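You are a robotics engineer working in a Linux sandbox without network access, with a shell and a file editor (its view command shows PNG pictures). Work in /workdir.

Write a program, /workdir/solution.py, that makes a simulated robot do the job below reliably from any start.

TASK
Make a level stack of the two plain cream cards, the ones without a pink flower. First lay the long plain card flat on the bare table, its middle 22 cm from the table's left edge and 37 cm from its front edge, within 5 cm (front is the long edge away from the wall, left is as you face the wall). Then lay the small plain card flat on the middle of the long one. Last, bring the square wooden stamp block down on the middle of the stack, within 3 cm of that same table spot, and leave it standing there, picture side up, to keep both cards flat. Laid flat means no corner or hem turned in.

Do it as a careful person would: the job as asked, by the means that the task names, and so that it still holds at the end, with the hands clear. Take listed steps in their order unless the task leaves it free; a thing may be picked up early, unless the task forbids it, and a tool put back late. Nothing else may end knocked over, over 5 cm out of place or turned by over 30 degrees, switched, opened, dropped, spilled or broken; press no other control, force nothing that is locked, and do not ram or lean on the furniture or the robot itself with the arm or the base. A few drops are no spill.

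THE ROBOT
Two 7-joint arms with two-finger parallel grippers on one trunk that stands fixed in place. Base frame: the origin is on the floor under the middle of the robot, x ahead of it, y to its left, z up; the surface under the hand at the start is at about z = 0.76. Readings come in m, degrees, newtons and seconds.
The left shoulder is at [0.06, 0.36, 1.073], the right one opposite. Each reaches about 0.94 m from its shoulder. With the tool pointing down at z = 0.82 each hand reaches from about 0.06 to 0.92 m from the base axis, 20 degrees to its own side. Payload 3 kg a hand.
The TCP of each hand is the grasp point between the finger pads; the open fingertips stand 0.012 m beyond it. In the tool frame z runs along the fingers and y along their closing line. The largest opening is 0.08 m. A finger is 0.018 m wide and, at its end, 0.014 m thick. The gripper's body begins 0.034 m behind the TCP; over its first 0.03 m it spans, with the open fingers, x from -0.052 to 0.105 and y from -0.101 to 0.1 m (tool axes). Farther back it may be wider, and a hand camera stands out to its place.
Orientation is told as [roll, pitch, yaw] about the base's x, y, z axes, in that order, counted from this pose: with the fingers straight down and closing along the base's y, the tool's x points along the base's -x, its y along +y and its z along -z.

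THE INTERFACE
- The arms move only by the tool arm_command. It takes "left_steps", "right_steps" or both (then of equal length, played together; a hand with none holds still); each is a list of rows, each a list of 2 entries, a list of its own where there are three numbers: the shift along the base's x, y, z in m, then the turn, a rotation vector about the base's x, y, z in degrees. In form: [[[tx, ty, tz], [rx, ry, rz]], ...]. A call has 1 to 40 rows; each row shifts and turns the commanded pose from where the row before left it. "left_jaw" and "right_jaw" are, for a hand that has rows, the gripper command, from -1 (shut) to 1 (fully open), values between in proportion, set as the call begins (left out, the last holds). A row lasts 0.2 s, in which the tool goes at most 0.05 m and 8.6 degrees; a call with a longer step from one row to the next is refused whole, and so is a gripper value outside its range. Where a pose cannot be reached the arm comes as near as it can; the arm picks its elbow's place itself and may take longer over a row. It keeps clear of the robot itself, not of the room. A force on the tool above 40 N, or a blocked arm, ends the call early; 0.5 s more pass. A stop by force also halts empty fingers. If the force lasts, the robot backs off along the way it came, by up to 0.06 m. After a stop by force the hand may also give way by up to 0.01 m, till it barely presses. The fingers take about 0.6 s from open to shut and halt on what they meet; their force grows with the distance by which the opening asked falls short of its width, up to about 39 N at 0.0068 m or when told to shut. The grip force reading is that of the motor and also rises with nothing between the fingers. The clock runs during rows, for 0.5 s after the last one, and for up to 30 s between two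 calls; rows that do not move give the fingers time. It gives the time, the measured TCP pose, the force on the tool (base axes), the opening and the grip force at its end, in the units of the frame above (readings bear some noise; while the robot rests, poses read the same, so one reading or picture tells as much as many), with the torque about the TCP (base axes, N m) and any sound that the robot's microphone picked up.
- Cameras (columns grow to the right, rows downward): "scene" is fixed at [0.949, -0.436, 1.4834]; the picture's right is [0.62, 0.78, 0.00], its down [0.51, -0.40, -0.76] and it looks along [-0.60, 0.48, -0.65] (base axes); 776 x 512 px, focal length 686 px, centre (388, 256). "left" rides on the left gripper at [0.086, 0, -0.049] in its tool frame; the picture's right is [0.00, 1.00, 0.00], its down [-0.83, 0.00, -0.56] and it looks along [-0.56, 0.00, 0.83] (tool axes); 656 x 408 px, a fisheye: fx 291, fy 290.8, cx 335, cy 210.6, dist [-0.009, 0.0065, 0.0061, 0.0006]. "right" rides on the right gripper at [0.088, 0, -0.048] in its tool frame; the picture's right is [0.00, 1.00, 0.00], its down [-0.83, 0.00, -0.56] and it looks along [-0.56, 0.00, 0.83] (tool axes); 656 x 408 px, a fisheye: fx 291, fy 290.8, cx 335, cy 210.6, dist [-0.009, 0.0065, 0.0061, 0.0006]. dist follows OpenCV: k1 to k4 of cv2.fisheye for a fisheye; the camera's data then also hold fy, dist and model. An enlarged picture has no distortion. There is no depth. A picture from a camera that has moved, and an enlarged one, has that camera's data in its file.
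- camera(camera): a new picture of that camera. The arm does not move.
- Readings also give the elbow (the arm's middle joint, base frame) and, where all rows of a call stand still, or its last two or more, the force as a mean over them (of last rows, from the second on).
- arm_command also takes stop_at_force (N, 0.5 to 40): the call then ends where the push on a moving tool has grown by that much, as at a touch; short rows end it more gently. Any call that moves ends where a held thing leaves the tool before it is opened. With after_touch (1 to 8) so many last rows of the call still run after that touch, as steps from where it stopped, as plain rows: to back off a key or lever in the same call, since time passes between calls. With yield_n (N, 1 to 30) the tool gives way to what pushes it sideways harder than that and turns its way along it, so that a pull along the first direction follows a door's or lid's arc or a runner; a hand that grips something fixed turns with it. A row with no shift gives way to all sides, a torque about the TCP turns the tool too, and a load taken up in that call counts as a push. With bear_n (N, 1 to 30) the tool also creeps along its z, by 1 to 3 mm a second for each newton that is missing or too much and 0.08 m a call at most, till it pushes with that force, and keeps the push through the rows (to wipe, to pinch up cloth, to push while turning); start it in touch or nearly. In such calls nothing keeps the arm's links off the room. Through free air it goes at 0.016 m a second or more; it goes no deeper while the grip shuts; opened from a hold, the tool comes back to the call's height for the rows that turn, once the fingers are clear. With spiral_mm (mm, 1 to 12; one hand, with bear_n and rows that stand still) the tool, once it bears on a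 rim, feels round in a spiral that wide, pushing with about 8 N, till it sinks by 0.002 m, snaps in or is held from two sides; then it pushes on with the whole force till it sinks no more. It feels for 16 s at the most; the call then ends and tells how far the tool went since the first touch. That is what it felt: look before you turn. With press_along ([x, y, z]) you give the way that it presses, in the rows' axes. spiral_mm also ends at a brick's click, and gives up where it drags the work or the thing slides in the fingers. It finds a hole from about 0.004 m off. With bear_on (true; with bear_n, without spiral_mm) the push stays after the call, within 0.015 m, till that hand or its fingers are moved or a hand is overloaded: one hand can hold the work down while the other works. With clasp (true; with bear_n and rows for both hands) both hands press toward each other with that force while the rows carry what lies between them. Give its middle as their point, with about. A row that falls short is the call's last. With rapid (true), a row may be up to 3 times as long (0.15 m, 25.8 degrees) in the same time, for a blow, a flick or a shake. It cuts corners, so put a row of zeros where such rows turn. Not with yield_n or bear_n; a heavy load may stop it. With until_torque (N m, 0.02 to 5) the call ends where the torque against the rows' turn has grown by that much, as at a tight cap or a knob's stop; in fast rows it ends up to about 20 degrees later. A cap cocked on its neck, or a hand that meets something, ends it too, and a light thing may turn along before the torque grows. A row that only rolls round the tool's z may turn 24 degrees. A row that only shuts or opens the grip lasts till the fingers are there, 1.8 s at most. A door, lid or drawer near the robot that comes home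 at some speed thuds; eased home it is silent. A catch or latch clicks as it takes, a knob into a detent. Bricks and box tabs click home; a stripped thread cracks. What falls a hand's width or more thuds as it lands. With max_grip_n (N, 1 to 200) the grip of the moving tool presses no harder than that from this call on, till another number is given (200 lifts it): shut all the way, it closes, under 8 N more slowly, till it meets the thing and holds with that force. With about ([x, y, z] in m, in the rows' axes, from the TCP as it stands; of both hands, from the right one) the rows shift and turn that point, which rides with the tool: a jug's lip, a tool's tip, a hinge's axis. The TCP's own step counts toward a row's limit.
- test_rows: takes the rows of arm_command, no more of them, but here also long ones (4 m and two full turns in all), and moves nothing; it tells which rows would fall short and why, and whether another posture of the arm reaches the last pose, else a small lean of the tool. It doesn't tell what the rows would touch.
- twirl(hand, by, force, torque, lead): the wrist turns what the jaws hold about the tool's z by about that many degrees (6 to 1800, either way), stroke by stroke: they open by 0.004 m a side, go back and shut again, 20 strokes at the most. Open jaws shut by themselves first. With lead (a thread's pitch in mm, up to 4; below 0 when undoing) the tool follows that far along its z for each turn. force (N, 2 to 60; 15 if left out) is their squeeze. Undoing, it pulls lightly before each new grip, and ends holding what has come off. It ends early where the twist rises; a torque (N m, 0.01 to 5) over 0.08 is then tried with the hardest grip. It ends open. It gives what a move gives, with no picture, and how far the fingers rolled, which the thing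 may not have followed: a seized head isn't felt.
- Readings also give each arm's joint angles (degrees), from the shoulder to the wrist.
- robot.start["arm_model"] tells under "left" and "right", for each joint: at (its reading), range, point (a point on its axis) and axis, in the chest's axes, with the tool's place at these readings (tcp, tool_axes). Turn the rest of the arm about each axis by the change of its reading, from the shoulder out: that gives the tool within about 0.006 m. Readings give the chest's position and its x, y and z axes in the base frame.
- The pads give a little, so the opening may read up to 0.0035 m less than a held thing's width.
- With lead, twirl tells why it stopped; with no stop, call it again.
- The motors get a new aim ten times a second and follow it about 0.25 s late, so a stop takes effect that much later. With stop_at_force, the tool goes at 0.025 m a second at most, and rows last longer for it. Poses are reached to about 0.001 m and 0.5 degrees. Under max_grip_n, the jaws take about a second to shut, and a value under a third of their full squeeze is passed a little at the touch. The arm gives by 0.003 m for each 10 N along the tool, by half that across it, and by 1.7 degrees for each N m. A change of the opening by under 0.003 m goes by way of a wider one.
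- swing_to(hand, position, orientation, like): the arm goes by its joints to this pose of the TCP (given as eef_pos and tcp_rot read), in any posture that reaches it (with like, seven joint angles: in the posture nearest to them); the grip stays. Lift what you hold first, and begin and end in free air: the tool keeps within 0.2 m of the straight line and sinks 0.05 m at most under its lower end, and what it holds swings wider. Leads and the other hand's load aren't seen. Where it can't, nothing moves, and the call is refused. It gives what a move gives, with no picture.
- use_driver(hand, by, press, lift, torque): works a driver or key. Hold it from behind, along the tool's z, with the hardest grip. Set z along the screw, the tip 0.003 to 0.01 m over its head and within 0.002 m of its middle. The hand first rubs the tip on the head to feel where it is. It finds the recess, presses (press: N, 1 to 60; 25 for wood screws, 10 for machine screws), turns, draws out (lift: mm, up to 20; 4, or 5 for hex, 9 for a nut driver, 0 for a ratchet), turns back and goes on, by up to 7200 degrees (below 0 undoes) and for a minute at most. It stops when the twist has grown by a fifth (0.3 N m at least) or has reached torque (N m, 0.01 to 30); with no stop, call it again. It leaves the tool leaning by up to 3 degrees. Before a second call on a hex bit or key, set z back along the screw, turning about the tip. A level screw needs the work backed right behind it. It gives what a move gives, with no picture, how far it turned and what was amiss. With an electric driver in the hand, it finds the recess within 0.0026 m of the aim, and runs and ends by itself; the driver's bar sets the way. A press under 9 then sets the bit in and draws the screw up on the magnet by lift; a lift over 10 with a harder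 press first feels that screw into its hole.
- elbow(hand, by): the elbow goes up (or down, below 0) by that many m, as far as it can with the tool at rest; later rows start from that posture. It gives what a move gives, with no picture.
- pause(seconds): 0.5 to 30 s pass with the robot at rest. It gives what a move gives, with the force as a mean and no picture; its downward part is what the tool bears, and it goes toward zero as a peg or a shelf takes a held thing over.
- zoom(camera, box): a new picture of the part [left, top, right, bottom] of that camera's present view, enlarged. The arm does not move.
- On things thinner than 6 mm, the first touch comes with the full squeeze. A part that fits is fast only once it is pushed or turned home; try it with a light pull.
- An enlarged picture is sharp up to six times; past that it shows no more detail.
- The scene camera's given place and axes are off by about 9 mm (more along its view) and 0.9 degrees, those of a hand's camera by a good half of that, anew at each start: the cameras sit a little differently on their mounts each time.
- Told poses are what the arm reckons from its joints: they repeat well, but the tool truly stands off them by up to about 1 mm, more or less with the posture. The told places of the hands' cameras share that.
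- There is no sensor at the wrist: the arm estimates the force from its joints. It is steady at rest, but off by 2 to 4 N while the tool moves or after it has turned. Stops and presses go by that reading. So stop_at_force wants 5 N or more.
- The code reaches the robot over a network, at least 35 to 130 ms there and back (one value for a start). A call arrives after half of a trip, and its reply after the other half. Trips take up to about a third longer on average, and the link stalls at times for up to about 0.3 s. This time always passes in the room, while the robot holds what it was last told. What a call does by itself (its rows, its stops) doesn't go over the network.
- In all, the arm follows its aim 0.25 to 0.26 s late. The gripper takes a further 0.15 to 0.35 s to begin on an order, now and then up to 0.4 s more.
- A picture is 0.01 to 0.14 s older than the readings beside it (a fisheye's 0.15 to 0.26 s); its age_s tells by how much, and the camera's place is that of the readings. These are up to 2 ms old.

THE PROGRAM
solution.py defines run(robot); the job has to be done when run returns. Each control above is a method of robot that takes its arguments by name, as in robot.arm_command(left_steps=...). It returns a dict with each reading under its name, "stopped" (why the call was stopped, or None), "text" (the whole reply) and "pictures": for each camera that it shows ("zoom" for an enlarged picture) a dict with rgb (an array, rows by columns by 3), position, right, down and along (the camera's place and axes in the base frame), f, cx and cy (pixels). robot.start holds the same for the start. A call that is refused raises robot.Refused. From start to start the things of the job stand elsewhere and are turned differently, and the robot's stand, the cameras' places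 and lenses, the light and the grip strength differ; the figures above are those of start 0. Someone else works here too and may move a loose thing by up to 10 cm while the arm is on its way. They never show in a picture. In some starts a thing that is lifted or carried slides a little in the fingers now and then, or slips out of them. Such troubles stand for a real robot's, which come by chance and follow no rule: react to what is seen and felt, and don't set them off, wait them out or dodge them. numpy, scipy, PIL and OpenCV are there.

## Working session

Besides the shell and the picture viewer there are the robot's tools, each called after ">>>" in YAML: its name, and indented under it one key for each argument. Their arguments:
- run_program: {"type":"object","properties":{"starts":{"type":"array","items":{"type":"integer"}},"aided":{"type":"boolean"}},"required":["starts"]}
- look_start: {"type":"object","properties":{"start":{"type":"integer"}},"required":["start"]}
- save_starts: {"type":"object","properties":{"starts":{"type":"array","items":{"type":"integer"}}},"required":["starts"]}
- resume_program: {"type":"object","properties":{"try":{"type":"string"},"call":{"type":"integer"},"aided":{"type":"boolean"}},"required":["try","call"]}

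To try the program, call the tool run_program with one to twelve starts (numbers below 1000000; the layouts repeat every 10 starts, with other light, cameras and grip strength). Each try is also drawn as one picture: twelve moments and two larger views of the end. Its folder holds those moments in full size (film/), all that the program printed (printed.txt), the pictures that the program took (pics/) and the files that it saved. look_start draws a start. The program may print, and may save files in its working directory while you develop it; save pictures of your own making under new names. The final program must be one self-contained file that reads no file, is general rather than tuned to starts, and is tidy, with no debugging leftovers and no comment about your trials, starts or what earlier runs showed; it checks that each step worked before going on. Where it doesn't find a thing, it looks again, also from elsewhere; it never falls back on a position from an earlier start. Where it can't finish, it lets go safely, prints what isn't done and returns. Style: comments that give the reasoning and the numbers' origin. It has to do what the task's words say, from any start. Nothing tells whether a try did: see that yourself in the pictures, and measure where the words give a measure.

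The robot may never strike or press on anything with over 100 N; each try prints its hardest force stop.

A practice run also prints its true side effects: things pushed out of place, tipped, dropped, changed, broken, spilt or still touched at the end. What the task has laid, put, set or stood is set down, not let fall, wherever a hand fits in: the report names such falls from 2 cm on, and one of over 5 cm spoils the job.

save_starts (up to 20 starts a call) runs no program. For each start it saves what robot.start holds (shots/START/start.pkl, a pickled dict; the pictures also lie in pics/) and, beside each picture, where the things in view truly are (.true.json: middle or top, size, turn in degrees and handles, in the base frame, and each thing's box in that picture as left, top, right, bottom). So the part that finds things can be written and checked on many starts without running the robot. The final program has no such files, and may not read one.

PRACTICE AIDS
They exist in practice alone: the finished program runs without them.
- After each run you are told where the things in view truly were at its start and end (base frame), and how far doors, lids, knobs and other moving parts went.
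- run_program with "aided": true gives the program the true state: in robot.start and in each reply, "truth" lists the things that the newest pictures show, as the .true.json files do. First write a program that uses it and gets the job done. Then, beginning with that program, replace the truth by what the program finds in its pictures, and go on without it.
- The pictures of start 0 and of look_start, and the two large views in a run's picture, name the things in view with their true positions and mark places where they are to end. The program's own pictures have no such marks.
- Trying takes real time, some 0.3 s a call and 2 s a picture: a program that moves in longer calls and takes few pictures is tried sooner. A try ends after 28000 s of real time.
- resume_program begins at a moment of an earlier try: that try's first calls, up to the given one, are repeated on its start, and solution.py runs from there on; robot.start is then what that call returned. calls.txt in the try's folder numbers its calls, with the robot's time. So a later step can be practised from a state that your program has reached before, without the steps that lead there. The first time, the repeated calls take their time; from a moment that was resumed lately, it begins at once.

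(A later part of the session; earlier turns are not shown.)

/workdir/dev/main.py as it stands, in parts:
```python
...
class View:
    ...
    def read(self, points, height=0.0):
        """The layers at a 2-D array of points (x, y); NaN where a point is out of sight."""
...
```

```bash
cd /workdir && cat dev/main.py
```

```text
"""Stack the two plain cards at the given spot of the table and stand the stamp on them.

The left hand does the job, guided by its own camera.  The long card is wider than the
gripper opens, so it is slid to the spot under the fingertips.  The small card is taken
very gently by its two long edges.  The right hand only fetches the stamp when it stands
beyond the left one's reach.  After every step the spot is looked at, and the next step
is the first one that the picture shows to be still open; so a slip, or a thing that
someone has moved, simply leads to that step being done again.

Lengths are in m and angles in degrees.  A pose is (x, y, yaw) in the base frame.
"""
from collections import namedtuple

import cv2
import numpy as np
from scipy.optimize import least_squares
from scipy.spatial.transform import Rotation

# From the task and the robot's data.
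SPOT = (0.37, -0.22)      # from the table's front left corner: toward the wall, to the left
TABLE_Z = 0.76
TIP_LENGTH = 0.012        # the fingertips stand this far beyond the TCP
FULL_OPENING = 0.08
FULL_SQUEEZE = 200        # the value of max_grip_n that lifts the limit
TOUCH_FORCE = 5           # the least that the arm's force estimate tells from noise
SHOULDERS = {'left': (0.06, 0.36), 'right': (0.06, -0.36)}

# How far a thing may be off before its step is done again.  The task allows 0.05 for the
# long card, but the stamp must end both on the stack's middle and within 0.03 of the spot.
# The small card has 0.014 of the long one to spare on either side.
LONG_SLACK, SMALL_SLACK, STAMP_SLACK, TURN_SLACK = 0.012, 0.009, 0.009, 10

# Heights of the TCP.
TOUCH_Z = TABLE_Z + TIP_LENGTH    # fingertips on the table
HOVER_Z = TABLE_Z + 0.12          # clear of all that lies about, and a whole card is in view
REST_Z = TABLE_Z + 0.24           # half of the table is in view, and the hand is below the lamp

# With the tool pointing down, an arm is stretched 0.8 from its shoulder and its elbow is
# folded to the stop at 0.3; work is kept well inside both.
NEAR_REACH, FAR_REACH = 0.36, 0.72

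# Places to search from (hand, x, y): the table's near half first, then farther out.
VIEWPOINTS = (('left', 0.36, 0.25), ('left', 0.36, -0.03), ('left', 0.40, 0.40), ('left', 0.52, 0.15),
              ('right', 0.36, -0.25), ('right', 0.38, -0.48), ('right', 0.52, -0.35))
VIEW_LEAN = 20            # turns the camera, which looks 34 degrees ahead, nearly straight down


class Stuck(Exception):
    """The job cannot be carried on."""


# ---------------------------------------------------------------------------- geometry

def turned(points, yaw):
    c, s = np.cos(np.radians(yaw)), np.sin(np.radians(yaw))
    return np.asarray(points, float) @ np.array([[c, s], [-s, c]])


def placed(points, pose):
    """Points given in a thing's own frame, in the base frame."""
    return pose[:2] + turned(points, pose[2])


def placed_pose(point, pose):
    """The pose of such a point, turned like the thing."""
    return np.r_[placed(point, pose), pose[2]]


def wrapped(angle, period):
    return (angle + period / 2) % period - period / 2


def aligned(pose, yaw, period):
    """The same pose of a symmetric thing, told with the turn that is nearest to this yaw."""
    return np.r_[pose[:2], yaw + wrapped(pose[2] - yaw, period)]


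def apart(a, b):
    return float(np.hypot(a[0] - b[0], a[1] - b[1]))


def lattice(xs, ys):
    return np.dstack(np.meshgrid(xs, ys, indexing='ij'))


def corners(size):
    return lattice([-size[0] / 2, size[0] / 2], [-size[1] / 2, size[1] / 2]).reshape(-1, 2)


def outline(size):
    """Nine points on each side of a rectangle, 7 mm short of its corners, and their outward normals."""
    points, normals = [], []
    for axis, (normal, tangent) in enumerate((np.eye(2), np.eye(2)[::-1])):
        half = size[1 - axis] / 2 - 0.007
        for along in np.linspace(-half, half, 9):
            for sign in (-1, 1):
                points.append(sign * normal * size[axis] / 2 + along * tangent)
                normals.append(sign * normal)
    return np.array(points), np.array(normals)


def covers(thing, pose, points, margin=0.0):
    """Which points lie on a thing at this pose, or within the margin around it."""
    return (np.abs(turned(points - pose[:2], -pose[2])) < np.array(thing.size) / 2 + margin).all(-1)


def clearance(point, shape, start, end):
    """How far a point lies outside the area that a shape sweeps between two poses."""
    swept = np.vstack([placed(shape, pose) for pose in np.linspace(start, end, 7)])
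    hull = cv2.convexHull(swept.astype(np.float32))
    return -cv2.pointPolygonTest(hull, (float(point[0]), float(point[1])), True)


# ------------------------------------------------------------------------------ seeing

YELLOW, LIGHT, PINK, SHARP = range(4)


class View:
    """A picture of a hand's camera that can be read at points of a level plane.

    Its three layers are logarithms: of red and green over blue, of the brightness, and of
    red over green.  A step in them from one surface to the next is then the same under any
    light and colour cast, and shadows hardly show in the first.
    """

    def __init__(self, picture, tcp, attitude, opening, mount):
        self.lens, self.tcp, self.opening = picture, tcp, opening
        self.tool = attitude.as_matrix()
        self.eye = picture['position'] + self.tool @ mount[:3]
        self.axes = Rotation.from_rotvec(self.tool @ mount[3:]).apply(
            [picture['right'], picture['down'], picture['along']])
        # The blur evens out the grain; the 3 keeps the ratios of black pixels finite.
        rgb = cv2.GaussianBlur(np.asarray(picture['rgb'], np.float32), (0, 0), 1.0) + 3
        red, green, blue = np.moveaxis(rgb, 2, 0)
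        middle = tuple(slice(n // 4, -n // 4) for n in red.shape)
        # In the lamp's warm light, red is the first to run out of range; green then stands in.
        red = np.where(red > 255, np.maximum(red, green * np.median((red / green)[middle])), red)
        self.layers = np.log(np.dstack([(red + green) / 2 / blue, (red + green + blue) / 3, red / green]))
        self.usual = np.median(self.layers[middle], (0, 1))

    def rays(self, points, height=0.0):
        z = np.full(points.shape[:-1] + (1,), TABLE_Z + height)
        return np.concatenate([points, z], -1) - self.eye

    def read(self, points, height=0.0):
        """The layers at a 2-D array of points (x, y); NaN where a point is out of sight."""
        lens, rays = self.lens, self.rays(points, height)
        x, y, depth = np.moveaxis(rays @ self.axes.T, 2, 0)
        radius = np.hypot(x, y) + 1e-9
        angle = np.arctan2(radius, depth)
        bent = angle * (1 + sum(k * angle ** (2 * i + 2) for i, k in enumerate(lens['dist'])))
        u = (lens['cx'] + lens['f'] * bent * x / radius).astype(np.float32)
        v = (lens['cy'] + lens['fy'] * bent * y / radius).astype(np.float32)
        values = cv2.remap(self.layers, u, v, cv2.INTER_LINEAR, borderValue=(np.nan,) * 3)
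        # The fisheye's round picture ends a little beyond 61 degrees.
        values[(angle > np.radians(61)) | self.behind_hand(rays)] = np.nan
        return np.moveaxis(values, 2, 0)

    def behind_hand(self, rays):
        """Which rays pass the fingers' near face (tool x = 0.009) where the hand is.

        The fingers' far edges seem nearer together by a fifth, and the body seems to reach
        down to 0.018 behind the TCP; 5 mm are added for the error of the camera's mount.
        """
        eye, rays = (self.eye - self.tcp) @ self.tool, rays @ self.tool
        part = (eye[0] - 0.009) / np.maximum(-rays[..., 0], 1e-9)
        across, along = np.abs(eye[1] + part * rays[..., 1]), eye[2] + part * rays[..., 2]
        finger = (along < TIP_LENGTH + 0.005) & (across > 0.8 * self.opening / 2 - 0.005)
        return (part < 1) & (finger | (along < -0.018))


# Each test below gets the layers just inside and just outside a supposed edge, and asks for
# about half of the step that the real edge has.

def card_edge(inside, outside):
    """Cream card is 0.10 yellower than the table and about as bright.

    The flower card lies on the cutting mat, which is darker by 0.5 or more, and so fails.
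    """
    return ((inside[YELLOW] - outside[YELLOW] > 0.04)
            & (np.abs(inside[LIGHT] - outside[LIGHT]) < 0.3))


def small_edge(inside, outside):
    """On the long card the small one is no yellower, but a shade darker: 0.035 in SHARP."""
    return card_edge(inside, outside) | (outside[SHARP] - inside[SHARP] > 0.015)


def stamp_edge(inside, outside):
    """The wood is yellower than table and cards by 0.35 or more."""
    return inside[YELLOW] - outside[YELLOW] > 0.18


# Size and height as measured on the thing; the turn after which it looks the same; the test
# for its edge; how far to either side of the edge the test looks; and the share of the outline
# that must pass.  Two sides borrowed from something else give 0.5 to 0.6.  The small card needs
# more, as it can borrow them from the long one and the grain adds a few points.
Thing = namedtuple('Thing', 'name size height period edge band sure')
LONG = Thing('long card', (0.216, 0.089), 0.0, 180, card_edge, 0.006, 0.68)
SMALL = Thing('small card', (0.100, 0.060), 0.0, 180, small_edge, 0.004, 0.80)
STAMP = Thing('stamp', (0.048, 0.048), 0.023, 90, stamp_edge, 0.004, 0.72)


def vote(chart, edge, shape, band, middle, reach, yaws, cell, least):
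    """For a grid of poses, the share of the shape's visible points that pass the edge test.

    Where less than the least share of them is visible, those that are missing count as failed.
    """
    points, normals = shape
    rim = int((np.hypot(*points.T).max() + band) / cell) + 2
    nx, ny = (np.ones(2) * reach / cell).astype(int) + rim
    grid = middle[:2] + cell * lattice(np.arange(-nx, nx + 1), np.arange(-ny, ny + 1))
    layers = np.ascontiguousarray(chart(grid))
    grid = grid[rim:-rim, rim:-rim]

    def shifted(offset):
        i, j = rim + np.round(offset / cell).astype(int)
        return layers[:, i:i + grid.shape[0], j:j + grid.shape[1]]

    passed, seen = np.zeros((2, len(yaws)) + grid.shape[:2], np.float32)
    for k, yaw in enumerate(yaws):
        for point, normal in zip(turned(points, yaw), turned(normals, yaw)):
            inside, outside = shifted(point - band * normal), shifted(point + band * normal)
            passes = edge(inside, outside)
            passed[k] += passes
            # Glare on a glossy top hides its colour, and so does overexposure.  A point that
            # fails where it is that bright is not visible.
            seen[k] += passes | (inside[LIGHT] < np.minimum(outside[LIGHT] + 0.1, np.log(240)))
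    return grid, passed / np.maximum(seen, least * len(points))


def match(chart, edge, shape, band, middle, reach, turn, least=0.85):
    """The pose, within reach of the middle and +-turn, where a shape fits best, and its score.

    All poses that are less than a band off fit equally well.  A coarse grid finds that
    plateau, and a grid of 1 mm finds its centre.
    """
    # A turn by this much moves the shape's farthest point by one band.
    stride = np.degrees(band / np.hypot(*shape[0].T).max())
    pose, yaws = np.asarray(middle, float), np.arange(-turn, turn, stride)
    for cell in (band / 2, 0.001):
        grid, scores = vote(chart, edge, shape, band, pose, reach, yaws, cell, least)
        k, i, j = np.nonzero(scores > scores.max() - 0.12)
        poses, weights = np.column_stack([grid[i, j], yaws[k]]), scores[k, i, j] - scores.max() + 0.12
        changes = poses - poses[weights.argmax()]
        near = (np.hypot(*changes[:, :2].T) < 3 * band) & (np.abs(changes[:, 2]) < 3 * stride)
        pose = np.average(poses[near], 0, weights[near])
        reach, yaws = 2 * band, pose[2] + np.linspace(-2 * stride, 2 * stride, 17)
    return pose, scores.max()


def find(view, thing, middle, reach, table, long_card=None, least=0.85):
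    """The thing's pose, if the view shows it within reach of the middle; else None."""
    def chart(grid):
        layers = view.read(grid, thing.height)
        if thing is STAMP:
            # Only where the block stands is there wood both at its top and at the wood's
            # foot, 4 mm up on the rubber.  So its sides drop out, however slanting the view.
            foot = view.read(grid, 0.004)
            return np.where(np.isnan(layers) | (layers[YELLOW] < foot[YELLOW]), layers, foot)
        # The floor's planks, and the stamp where it stands on a card, count as out of sight.
        depth, side = np.moveaxis(turned(grid - table[:2], -table[2]), 2, 0)
        layers[:, (depth < 0) | (side > 0) | (layers[YELLOW] > view.usual[YELLOW] + 0.33)] = np.nan
        card = np.zeros(grid.shape[:2], bool)
        if thing is SMALL and long_card is not None:
            # So does the long card's rim, as its end is nearly as wide as the small card is long.
            card = covers(LONG, long_card, grid, -0.002) & np.isfinite(layers[LIGHT])
            layers[:, covers(LONG, long_card, grid, 0.003) & ~card] = np.nan
        # SHARP is the brightness on the long card less its mean over some 6 mm around.  That
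        # keeps the small card's edges and takes out shadows, which are soft.
        light, sigma = np.where(card, layers[LIGHT], 0), 0.006 / apart(grid[0, 0], grid[0, 1])
        total, weight = (cv2.GaussianBlur(a.astype(np.float32), (0, 0), sigma) for a in (light, card))
        return np.vstack([layers, [np.where(card, light - total / (weight + 1e-6), np.nan)]])

    pose, score = match(chart, thing.edge, outline(thing.size), thing.band, middle, reach,
                        thing.period / 2, least)
    return pose if score >= thing.sure else None


def has_flower(view, card, stamp):
    """Whether a long card has pink on it, other than the ink stains of the stamp."""
    points = placed(lattice(*(np.arange(-s / 2 + 0.004, s / 2, 0.005) for s in LONG.size)), card)
    pink = view.read(points)[PINK] > view.usual[PINK] + 0.5    # the ink has over 1
    if stamp is not None:
        pink &= ~covers(STAMP, stamp, points, 0.03)
    return pink.sum() >= 8    # 2 square cm, a quarter of the flower


def find_table(view):
    """The pose of the table's front left corner, its x toward the wall; None if not in view."""
    def edge(inside, outside):
        # Inside is the bright, grey top; outside the wooden floor, or the robot's black stand.
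        top = (inside[YELLOW] < view.usual[YELLOW] + 0.07) & (inside[LIGHT] > view.usual[LIGHT] - 0.7)
        return top & ((outside[YELLOW] - inside[YELLOW] > 0.04) | (inside[LIGHT] - outside[LIGHT] > 0.4))

    # 0.45 of the front edge and 0.27 of the left one: longer than any card, and in one view.
    front, left = np.linspace((0, -0.01), (0, -0.45), 25), np.linspace((0.01, 0), (0.27, 0), 25)
    shape = np.vstack([front, left]), np.repeat([(-1, 0), (0, 1)], 25, 0)
    pose, score = match(view.read, edge, shape, 0.006, view.eye + (-0.05, 0.12, 0), (0.15, 0.25), 20)
< truncated lines 302-448 >
..., squeeze, widths):
        """Close toward an opening; True if the fingers then hold a thing of these widths."""
        self.held = widths
        # A slow closing can be cut short by a stop, so the fingers get a second call to settle.
        self.play([STILL] * 2, opening, squeeze)
        self.play([STILL] * 3)
        return self.holds()

    def holds(self):
        return self.held is not None and self.held[0] < self.reading('width') < self.held[1]

    def carry(self, pose, height, lean=0):
        """Lift the held thing by this height and take it to a pose, unless it slips out."""
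        z = self.position[2] + height
        self.lift_to(z, 0.004)
        for _ in range(3):
            if not self.holds() or self.move(pose, z, lean, step=0.02, turn_step=4):
                break
        return self.holds()

    def release(self):
        self.held = None
        self.play([STILL] * 4, FULL_OPENING)


# ----------------------------------------------------------------------------- the job

class Job:
    def __init__(self, robot):
        self.left, self.right = Arm(robot, 'left'), Arm(robot, 'right')
        self.active = None
        self.table = self.spot = None
        self.poses = {}        # where each thing was last seen
        self.doubted = {}      # where a last look did not show it
        self.overviews = []

    def take(self, arm):
        """Go on with this arm; the other one makes room."""
        if self.active not in (None, arm):
            self.active.rest()
        self.active = arm
        return arm

    # Finding things

    def overview(self, side, x, y):
        arm = self.take(getattr(self, side))
        arm.travel((x, y, 0), REST_Z, VIEW_LEAN)
        return arm.look()

    def see(self, view, thing, middle, reach, least=0.85):
        """Note the thing's pose if the view shows it."""
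        pose = find(view, thing, np.asarray(middle), reach, self.table, self.poses.get(LONG), least)
        if pose is None or (thing is LONG and has_flower(view, pose, self.poses.get(STAMP))):
            return False
        self.poses[thing] = pose
        return True

    def scan(self, view):
        """Look all over an overview for the things whose place is not known."""
        for thing in (STAMP, LONG, SMALL):
            if thing not in self.poses:
                self.see(view, thing, view.tcp + (0.03, 0, 0), (0.2, 0.35))

    def where(self, thing):
        """The thing's pose; if that is not known, it is searched for from all viewpoints."""
        for viewpoint in VIEWPOINTS:
            if thing not in self.poses:
                self.scan(self.overview(*viewpoint))
        if thing not in self.poses:
            raise Stuck(f'the {thing.name} is nowhere to be seen')
        return self.poses[thing]

    def look_at(self, arm, place, lean=VIEW_LEAN):
        """Look closely at a place and note what lies within 0.13, past any move of 10 cm.

        What was thought to be there but shows from neither of two sides is forgotten.
        """
        missing = [STAMP, LONG, SMALL]
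        for aside, z in ((0, HOVER_Z), (-35 if place[2] > 0 else 35, HOVER_Z + 0.05)):
            self.take(arm).travel(place + (0, 0, aside), z, lean)
            view = arm.look()
            unseen = [thing for thing in missing if not self.see(view, thing, place, 0.13)]
            # A thing that is partly covered will do if it is just where it was thought to be.
            missing = [thing for thing in unseen
                       if thing in self.poses and apart(self.poses[thing], place) < 0.06
                       and not self.see(view, thing, self.poses[thing], 0.01, least=0.55)]
            if not missing:
                return
        for thing in missing:
            del self.poses[thing]

    def confirmed(self, thing, pose, within):
        """Whether the newest sight of a thing still agrees with this pose."""
        return (thing in self.poses and apart(self.poses[thing], pose) < within
                and abs(wrapped(self.poses[thing][2] - pose[2], thing.period)) < TURN_SLACK)

    def unmoved(self, arm, thing, pose):
        """A last look from between the fingers, in case someone has just moved the thing.

        If such a look has missed it at this very place before, and it was then seen there from
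        above, glare or shadow spoils the look, and it is not asked again.
        """
        if thing in self.doubted and apart(self.doubted.pop(thing), pose) < 0.005:
            return True
        if self.see(arm.look(), thing, pose, 0.01, least=0.45) and self.confirmed(thing, pose, 0.008):
            return True
        self.doubted[thing] = pose
        return False

    def next_thing(self):
        """The first thing that was not last seen where it is to end; None if all were."""
        if LONG not in self.poses or apart(self.poses[LONG], self.spot) > LONG_SLACK:
            return LONG
        if not self.confirmed(SMALL, self.poses[LONG], SMALL_SLACK):
            return SMALL
        if STAMP not in self.poses or apart(self.poses[STAMP], self.stack()) > STAMP_SLACK:
            return STAMP
        return None

    def stack(self):
        """The pose of the stack's middle."""
        return np.r_[(self.poses[LONG][:2] + self.poses[SMALL][:2]) / 2, wrapped(self.poses[SMALL][2], 90)]

    def measure_table(self):
        for side, x, y in VIEWPOINTS:
            if side == 'left':
                view = self.overview(side, x, y)
                self.table = find_table(view)
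                if self.table is not None:
                    self.spot = placed_pose(SPOT, self.table)
                    return view
        raise Stuck("the table's front left corner is nowhere to be seen")

    def calibrate(self):
        """Measure how the left camera sits: the small card leaves the fingers 8 mm a side."""
        arm = self.left
        for _ in range(3):
            sightings = []
            # Turning the hand tells a sideways error; height and lean tell the rest.
            for yaw, z, lean in ((60, HOVER_Z + 0.05, 0), (-60, HOVER_Z + 0.05, 0),
                                 (0, HOVER_Z + 0.05, 30), (0, HOVER_Z, 0)):
                place = np.r_[self.where(LONG)[:2], yaw]
                self.take(arm).travel(placed_pose((-0.02, 0), place), z, lean)
                view = arm.look()
                if self.see(view, LONG, place, 0.13):
                    sightings.append((view, self.poses[LONG]))
            if not sightings:
                del self.poses[LONG]
            mount = fit_mount(sightings) if len(sightings) >= 3 else None
            if mount is not None:
                arm.mount = mount
                return
        print('The left camera could not be calibrated; its stated place is used.')

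    # The steps.  Each gives up quietly when something is not as expected, and ends with a look.

    def room(self, point, thing):
        """How far a point is from all that a card, and the fingers on it, sweep on its way."""
        start = self.poses[thing]
        end = aligned(self.spot, start[2], 180)
        fingers = (0.018, FULL_OPENING + 2 * 0.014)
        return min(clearance(point, corners(size), start, end) for size in (thing.size, fingers))

    def reach_card(self, thing, opening, at=(0, 0)):
        """Set the fingertips down across a card, about this point of it; True if it lies there."""
        arm, pose = self.left, aligned(self.poses[thing], 0, 180)
        # From 0.02 farther back the long card's near end is in view, too.
        self.look_at(arm, placed_pose((-0.02, 0), pose), lean=0)
        if not self.confirmed(thing, pose, 0.03) or self.next_thing() is not thing:
            return False
        # The stamp's corners are 0.034 from its middle.
        if STAMP in self.poses and self.room(self.poses[STAMP], thing) < 0.038:
            self.move_stamp(None)
            return False
        pose = aligned(self.poses[thing], pose[2], 180)
        if arm.touch(placed_pose(at, pose), opening) and self.unmoved(arm, thing, pose):
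            return True
        self.look_at(arm, pose)
        return False

    def slide_card(self, thing, opening, at, target):
        """Press on this point of a card, and slide the card to the target."""
        arm = self.left
        if not self.reach_card(thing, opening, at):
            return
        # 2 mm deeper, the arm's give makes about 6 N: the pads then drag the card along.
        if arm.shift((0, 0, -0.002), 0.0003):
            x, y, turn = placed_pose(at, target) - arm.pose
            arm.shift((x, y, 0), 0.009, (0, 0, turn), turn_step=2)
        self.poses[thing] = placed_pose(np.negative(at), arm.pose)
        self.look_at(arm, self.poses[thing])

    def lay_long(self):
        # A folded arm presses unevenly, so near its shoulder the far half of the card is used.
        along = np.clip(2 * (NEAR_REACH + 0.02 - apart(self.poses[LONG], self.left.shoulder)), 0, 0.06)
        # At 0.05 the tips are well on the card, and far enough apart to steer it.
        self.slide_card(LONG, 0.05, (along, 0), self.spot)

    def lay_small(self):
        arm, small, long = self.left, aligned(self.poses[SMALL], 0, 180), self.poses[LONG]
        # Where it has come to lie beside the long card, a finger would stand on that one and so
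        # be too high for its edge.  It is then first drawn away by its outer half.
        fingers = placed([(0, -0.045), (0, 0.045)], small)
        if covers(LONG, long, fingers, 0.012).any() and not covers(LONG, long, small[:2]):
            side = np.sign(turned(small[:2] - long[:2], -small[2])[1])
            self.slide_card(SMALL, 0.004, (0, 0.014 * side), placed_pose((0, 0.06 * side), small))
            return
        if not self.reach_card(SMALL, 0.076):
            return
        # The fingers meet the edges at 0.062, and the card dents from about 2 N on.  So they
        # close with 1 N, and no farther than 0.048, in case they ride over an edge.
        floor = arm.position[2]
        if arm.grip(0.048, 1, (0.051, 0.064)):
            # Carried 12 mm high, it clears the long card and has no way to fall.  It is let go
            # 1.5 mm over the long card, which lies 1 mm high, so that the tips don't drag that.
            arm.carry(aligned(self.poses[LONG], 0, 180), 0.012)
            arm.lift_to(floor + 0.0025, 0.003)
        arm.release()
        self.poses[SMALL] = arm.pose
        self.look_at(arm, arm.pose)

    def free_place(self, arm):
        """The nearest bare place for the stamp, out of the cards' way and in the left hand's reach."""
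        def cost(point):
            reaches = [apart(point, a.shoulder) for a in (self.left, arm)]
            hindered = (min(reaches) < NEAR_REACH + 0.02 or max(reaches) > FAR_REACH - 0.04
                        or any(self.room(point, card) < 0.06 for card in (LONG, SMALL) if card in self.poses))
            return hindered, min(clutter(view, point) for view in self.overviews) + apart(point, self.poses[STAMP])

        places = placed(lattice((0.08, 0.12, 0.16, 0.2), np.arange(-0.9, -0.08, 0.03)), self.table)
        return np.r_[min(places.reshape(-1, 2), key=cost), self.table[2]]

    def move_stamp(self, target):
        """Stand the stamp at the target; with none, or beyond the left hand, at a free place."""
        pose = self.poses[STAMP]
        arm = self.left if apart(pose, self.left.shoulder) < FAR_REACH else self.right
        if target is None or arm is self.right:
            target = self.free_place(arm)
        # Close to the shoulder the fingers point back at it, which keeps the wrist out.  The
        # lean is about their closing line, so the block stays level between them.
        nearest = min(apart(point, arm.shoulder) for point in np.linspace(pose, target, 20))
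        lean = np.clip(250 * (NEAR_REACH - nearest), 0, 35)
        heading = np.degrees(np.arctan2(*(pose[:2] - arm.shoulder)[::-1])) if lean else 0
        pose = aligned(pose, heading, 90)
        self.look_at(arm, pose, lean)
        if not self.confirmed(STAMP, pose, 0.03):
            return
        pose = aligned(self.poses[STAMP], pose[2], 90)
        # The tips go to 5 mm over the table (leaning, a corner of theirs dips a little).  They
        # wait just over the block for a last look, and stop if they land on it all the same.
        z = TOUCH_Z + 0.005 + 0.005 * np.sin(np.radians(lean))
        if (arm.move(pose, z + 0.03, lean, settle=1) and self.unmoved(arm, STAMP, pose)
                and arm.move(pose, z, lean, step=0.005, stop_at_force=2 * TOUCH_FORCE)):
            # The fingers cover 18 mm of the block.  Lifted by 10 mm more, it clears the cards
            # however far it slides down in them.  If it slips out, it falls only that much, too
            # little to turn over, and the closing fingers pass above it.
            if arm.grip(0, FULL_SQUEEZE, (0.044, 0.051)) and arm.carry(target, 0.028, lean):
                arm.feel_down(z + 0.001, 0.001)
            arm.release()
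            self.poses[STAMP] = arm.pose
        self.look_at(arm, arm.pose, max(lean, VIEW_LEAN))

    def do(self):
        self.overviews = [self.overview('right', 0.36, -0.25), self.measure_table()]
        for view in self.overviews:
            self.scan(view)
        self.calibrate()
        self.measure_table()
        steps = {LONG: self.lay_long, SMALL: self.lay_small, STAMP: lambda: self.move_stamp(self.stack())}
        # Four rounds do the job; the rest are for steps that have to be done again.
        for _ in range(30):
            thing = self.next_thing()
            if thing is None:
                return
            if thing in self.poses:
                steps[thing]()
            else:
                self.where(thing)
        raise Stuck('it does not come right, however often it is done again')

    def undone(self):
        """The parts of the job that have not been seen done."""
        goals = ((LONG, self.spot, 0.05, 'the long card at its spot'),
                 (SMALL, self.poses.get(LONG), 0.02, 'the small card on its middle'),
                 (STAMP, self.spot, 0.03, 'the stamp on the stack'))
        return [text for thing, goal, within, text in goals
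                if thing not in self.poses or goal is None or apart(self.poses[thing], goal) > within]

    def withdraw(self):
        """Set down whatever is still held, and take the hand away."""
        arm = self.active
        if arm.holds():
            arm.feel_down(TOUCH_Z, 0.001)
            arm.release()
        arm.travel((0.36, arm.shoulder[1], 0), REST_Z)


def run(robot):
    job = Job(robot)
    try:
        job.do()
        print('Done: both cards are stacked at the spot, and the stamp stands on them.')
    except (Stuck, robot.Refused) as trouble:
        print(f'Stopped: {trouble}. Not done: {"; ".join(job.undone()) or "the last evening out"}.')
    job.withdraw()
```

```bash
cd /workdir && cat dev/harness.py dev/sc_small.py dev/sum.py; ls runs | tail -20
```

```text
# ======== dev harness (aided logging) ========
import io, json, pickle, contextlib, traceback, time as _time
_run = run
_NAMES = {'long card': 'blank card', 'small card': 'paper offcut', 'stamp': 'rose rubber stamp'}
class _Proxy:
    def __init__(s, robot):
        s.r = robot; s.start = robot.start; s.Refused = robot.Refused; s.truth = {}; s.meta = []; s.n = 0; s.note(robot.start); s.tag = ''
    def note(s, rep):
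        for t in rep.get('truth', []) or []: s.truth[t['name']] = t
    def arm_command(s, **k):
        r = s.r.arm_command(**k); s.note(r); s.n += 1
        h = 'left' if 'left_steps' in k else 'right'
        print(f"  #{s.n} t={r['t']:.1f} {h[0]} n={len(k[h+'_steps'])} p={r[h+'_eef_pos']} r={r[h+'_tcp_rot']} F={r[h+'_contact_force']} w={r[h+'_width']} g={r[h+'_finger_force']} {str(r['stopped'] or '')[:95]}" + (' SHORT '+r['text'][:200] if 'short' in r['text'] else ''))
        return r
    def camera(s, camera):
        r = s.r.camera(camera=camera); s.note(r); s.n += 1; h = camera; R = getattr(s.job, h).readings
        s.meta.append(dict(tag=s.tag, n=s.n, hand=h, truth=json.loads(json.dumps({k: v for k, v in s.truth.items() if k in _NAMES.values() or 'table' in k})), pos=R[h+'_eef_pos'], rpy=R[h+'_tcp_rot'], w=R[h+'_width'], pic=r['pictures'][h], mount=getattr(s.job, h).mount.copy()))
        print(f'  #{s.n} camera {h}')
        return r
    def tpose(s, name):
        t = s.truth.get(_NAMES[name])
        if t is None: return None
        if 'own_corners' in t:
            c = np.array(t['own_corners']); e = c[2]-c[1]+c[3]-c[0]; return np.r_[c.mean(0)[:2], np.degrees(np.arctan2(e[1], e[0]))]
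        return np.r_[t['centre'][:2], t['yaw']]
def run(robot):
    buf = io.StringIO(); P = _Proxy(robot); G = globals()
    last = {}
    m0, f0, fm0, ft0, init0 = G['match'], G['find'], G['fit_mount'], G['find_table'], Job.__init__
    def match_(*a, **k):
        r = m0(*a, **k); last['r'] = r; return r
    def find_(view, thing, middle, reach, *a, **k):
        r = f0(view, thing, middle, reach, *a, **k); p, sc = last['r']; t = P.tpose(thing.name)
        e = None if t is None else np.r_[(p[:2]-t[:2])*1000, wrapped(p[2]-t[2], thing.period)].round(1)
        near = t is not None and np.all(np.abs(t[:2]-np.asarray(middle)[:2]) < reach)
        if r is not None or near or sc > 0.6:
            print(f"      SEE {'ok' if r is not None else 'NO'} {thing.name} reach={np.max(reach)} s={sc:.2f} p={p.round(3)} err={e} {'BAD' if r is not None and e is not None and np.hypot(*e[:2]) > 15 else ''}{'MISS' if r is None and near else ''}")
        return r
    def fit_(s):
        r = fm0(s); print('      MOUNT', None if r is None else np.r_[r[:3]*1000, np.degrees(r[3:])].round(2), len(s)); return r
    def ft_(v):
        r = ft0(v); p, sc = last['r']; g = P.truth.get('table left side')
        print('      TABLE', p.round(3), round(float(sc), 2), None if g is None else ((placed(SPOT, p)-g['top'][:2])*1000).round(1)); return r
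    def init_(self, r): init0(self, r); P.job = self
    G.update(match=match_, find=find_, fit_mount=fit_, find_table=ft_); Job.__init__ = init_
    def traced(name):
        f = getattr(Job, name)
        def g(self, *a):
            P.tag = name; print('STEP', name, *a); return f(self, *a)
        setattr(Job, name, g)
    for n in ('calibrate', 'lay_long', 'lay_small', 'move_stamp', 'measure_table', 'withdraw'): traced(n)
    if 'scenario' in G: G['scenario'](P)
    with contextlib.redirect_stdout(buf):
        try: _run(P)
        except Exception: print(traceback.format_exc())
        print('TRUTH', {n: None if P.tpose(n) is None else P.tpose(n).round(3).tolist() for n in _NAMES}, P.truth.get('table left side', {}).get('top'))
    open('log.txt', 'w').write(buf.getvalue()); pickle.dump(P.meta, open('meta.pkl', 'wb'))

def scenario(P):
    offs = [(-0.04, -0.07, -4), (0.02, -0.012, 0), (-0.03, -0.05, 0), (0, 0, 30)]
    c0 = Arm.carry
    def carry(self, pose, height, lean=0):
        if height < 0.02 and offs:
            o = offs.pop(0); print('!! forced offset', o); pose = pose + o
        return c0(self, pose, height, lean)
    Arm.carry = carry
import sys,glob,re,ast,numpy as np
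for pat in sys.argv[1:]:
  for d in sorted(glob.glob(f'runs/{pat}*')):
    try: L=open(d+'/log.txt').read().splitlines()
    except FileNotFoundError: print(d,'no log'); continue
    steps=[l.split()[1] for l in L if l.startswith('STEP')]
    ab={'measure_table':'T','calibrate':'C','lay_long':'L','lay_small':'S','move_stamp':'M','withdraw':'W'}
    tr=[l for l in L if l.startswith('TRUTH')][0]
    i=tr.index('}'); T=ast.literal_eval(tr[6:i+1]); g=ast.literal_eval(tr[i+1:].strip())
    e=lambda n: '?' if T[n] is None or g is None else '%.0f'%(1000*np.hypot(T[n][0]-g[0],T[n][1]-g[1]))
    print(d[5:],''.join(ab.get(s,s) for s in steps),'err',e('long card'),e('small card'),e('stamp'), [l[:150] for l in L if l.startswith(('Done','Stopped','The left'))][-1:][0][:5] if any(l.startswith('Done') for l in L) else [l for l in L if l.startswith(('Stopped','Traceback'))])
    for l in L:
        if 'BAD' in l or 'MISS' in l or 'SHORT' in l or 'MOUNT None' in l or 'Error' in l or l.startswith('!!') or (l.startswith('  #') and 'stopped' in l and 'changed by as much' not in l): print('    ',l.strip()[:230])
017_start16
017_start17
017_start18
018_start16
019_start16
020_start12
020_start13
020_start16
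020_start20
020_start21
020_start22
020_start23
020_start24
021_start25
021_start28
022_start16
022_start19
022_start28
023_start26
023_start28
```

```bash
cd /workdir && sed -n 298,452p dev/main.py
```

```text
    front, left = np.linspace((0, -0.01), (0, -0.45), 25), np.linspace((0.01, 0), (0.27, 0), 25)
    shape = np.vstack([front, left]), np.repeat([(-1, 0), (0, 1)], 25, 0)
    pose, score = match(view.read, edge, shape, 0.006, view.eye + (-0.05, 0.12, 0), (0.15, 0.25), 20)
    return pose if score >= 0.72 else None


def clutter(view, point):
    """The share of a hand's breadth of table that is not seen to be bare, or flat card."""
    around = np.linspace(-0.05, 0.05, 9)
    yellow, light, _ = view.read(point[:2] + lattice(around, around)) - view.usual[:, None, None]
    return 1 - np.mean((-0.07 < yellow) & (yellow < 0.2) & (light > -0.4))


def edge_points(view, card):
    """Points on the long card's edges as exactly as the view shows them, and their normals."""
    points, normals = outline(LONG.size)
    offsets = np.linspace(-0.01, 0.01, 41)
    yellow = view.read(placed(points[:, None] + offsets[:, None] * normals[:, None], card))[YELLOW]
    clear = np.isfinite(yellow).all(1) & (np.abs(yellow[:, 0] - yellow[:, -1] - 0.11) < 0.07)
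    fall = yellow[clear, :-4] - yellow[clear, 4:]
    weights = np.clip(fall - fall.max(1, keepdims=True) / 2, 0, None)
    shifts = weights @ offsets[2:-2] / weights.sum(1)
    return placed(points[clear] + shifts[:, None] * normals[clear], card), normals[clear]


def fit_mount(sightings):
    """The camera's shift and turn on its mount (tool axes) from views of the long card.

    It is the one with which all views put the card's edges in the same place; None if there
    is no such one, as when the card was moved in between.
    """
    edges = [(view, *edge_points(view, card)) for view, card in sightings]

    def misfits(x):
        shift, turn, card = x[:3], x[3:6], np.r_[x[6:8], np.degrees(x[8])]
        # In units of what is to be expected: the mount's stated 5 mm and half a degree are
        # about 3 mm and 0.006 rad for each axis, and an edge is seen to 1 mm.
        parts = [shift / 0.003, turn / 0.006]
        for view, points, normals in edges:
            eye = view.eye + view.tool @ shift
            rays = Rotation.from_rotvec(view.tool @ turn).apply(view.rays(points))
            hits = eye[:2] + rays[:, :2] * (TABLE_Z - eye[2]) / rays[:, 2:]
            out = (turned(hits - card[:2], -card[2]) * normals).sum(1) - np.abs(normals) @ LONG.size / 2
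            parts.append(out / 0.001)
        return np.concatenate(parts)

    card = sightings[-1][1]
    fit = least_squares(misfits, np.r_[np.zeros(6), card[:2], np.radians(card[2])],
                        x_scale=0.003, loss='soft_l1')
    return fit.x[:6] if np.percentile(np.abs(fit.fun), 90) < 1.5 else None


# ------------------------------------------------------------------------------ moving

STILL = [[0, 0, 0], [0, 0, 0]]


class Arm:
    """One arm, with its gripper and camera.

    The tool is turned by a yaw about the vertical, and may lean about the fingers' closing
    line, so that they point back under the camera.
    """

    def __init__(self, robot, side):
        self.robot, self.side, self.shoulder = robot, side, SHOULDERS[side]
        self.readings = dict(robot.start)
        self.mount = np.zeros(6)
        self.held = None    # the range of openings at which the grip has its thing

    def reading(self, name):
        return self.readings[f'{self.side}_{name}']

    @property
    def position(self):
        return np.array(self.reading('eef_pos'))

    @property
    def attitude(self):
        return Rotation.from_euler('xyz', self.reading('tcp_rot'), degrees=True)

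    @property
    def pose(self):
        return np.r_[self.position[:2], self.reading('tcp_rot')[2]]

    def look(self):
        reply = self.robot.camera(camera=self.side)
        self.readings.update(reply)
        return View(reply['pictures'][self.side], self.position, self.attitude,
                    self.reading('width'), self.mount)

    def play(self, rows, opening=None, squeeze=FULL_SQUEEZE, **options):
        """Play rows, 40 to a call; False if they were stopped."""
        if opening is not None:
            options.update({f'{self.side}_jaw': 2 * opening / FULL_OPENING - 1, 'max_grip_n': squeeze})
        for first in range(0, len(rows), 40):
            reply = self.robot.arm_command(**{f'{self.side}_steps': rows[first:first + 40]}, **options)
            self.readings.update(reply)
            if reply['stopped']:
                return False
        return True

    def shift(self, by, step, turn=(0, 0, 0), turn_step=8, settle=0, **options):
        """Shift and turn the commanded pose in equal rows no longer than these steps."""
        count = int(max(np.linalg.norm(by) / step, np.linalg.norm(turn) / turn_step)) + 1
        row = [np.divide(by, count).tolist(), np.divide(turn, count).tolist()]
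        return self.play([row] * count + [STILL] * settle, **options)

    def move(self, pose, z, lean=0, step=0.045, **options):
        """Go straight to a pose; False if the arm was stopped or fell short."""
        target = np.r_[pose[:2], z]
        turn = Rotation.from_euler('xyz', (0, lean, pose[2]), degrees=True) * self.attitude.inv()
        return (self.shift(target - self.position, step, turn.as_rotvec(degrees=True), **options)
                and np.linalg.norm(target - self.position) < 0.004)

    def lift_to(self, z, step, **options):
        return self.shift((0, 0, z - self.position[2]), step, **options)

    def travel(self, pose, z, lean=0):
        """Go to a place in free air, first straight up if the fingers are among the things."""
        if self.position[2] < TOUCH_Z + 0.04:
            self.lift_to(TOUCH_Z + 0.05, 0.012)
        # The last, still row lets the arm come to rest before a picture, which is 0.26 s old.
        return self.move(pose, z, lean, opening=FULL_OPENING, settle=1)

    def rest(self):
        """Wait at the arm's own side, out of the other one's way."""
        self.travel((0.38, self.shoulder[1] * 1.65, 0), REST_Z, VIEW_LEAN)

    def feel_down(self, expected, step):
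        """Sink till the fingers or their load touch, at about the expected height of the TCP.

        The stop takes 0.25 s to act, so only very short rows touch gently.  A stop well
        above the expected height may be noise; it counts once the arm can sink no farther.
        """
        for _ in range(4):
            before = self.position[2]
            if self.lift_to(expected - 0.008, step, stop_at_force=TOUCH_FORCE):
                return False
            if self.position[2] < expected + 0.002 or before - self.position[2] < 0.001:
                return True
        return False

    def touch(self, pose, opening):
        """Set the fingertips on the table, or on a card, without pressing."""
        return (self.move(pose, TOUCH_Z + 0.035, opening=opening)
                and self.move(pose, TOUCH_Z + 0.005, step=0.005, stop_at_force=2 * TOUCH_FORCE)
                and self.feel_down(TOUCH_Z, 0.0006) and self.position[2] < TOUCH_Z + 0.005)

    def grip(self, opening, squeeze, widths):
        """Close toward an opening; True if the fingers then hold a thing of these widths."""
        self.held = widths
        # A slow closing can be cut short by a stop, so the fingers get a second call to settle.
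        self.play([STILL] * 2, opening, squeeze)
        self.play([STILL] * 3)
```

```bash
cd /workdir && cat dev/main.py dev/harness.py > solution.py && python -c "import ast;ast.parse(open('solution.py').read())" && echo ok
```

```text
ok
```

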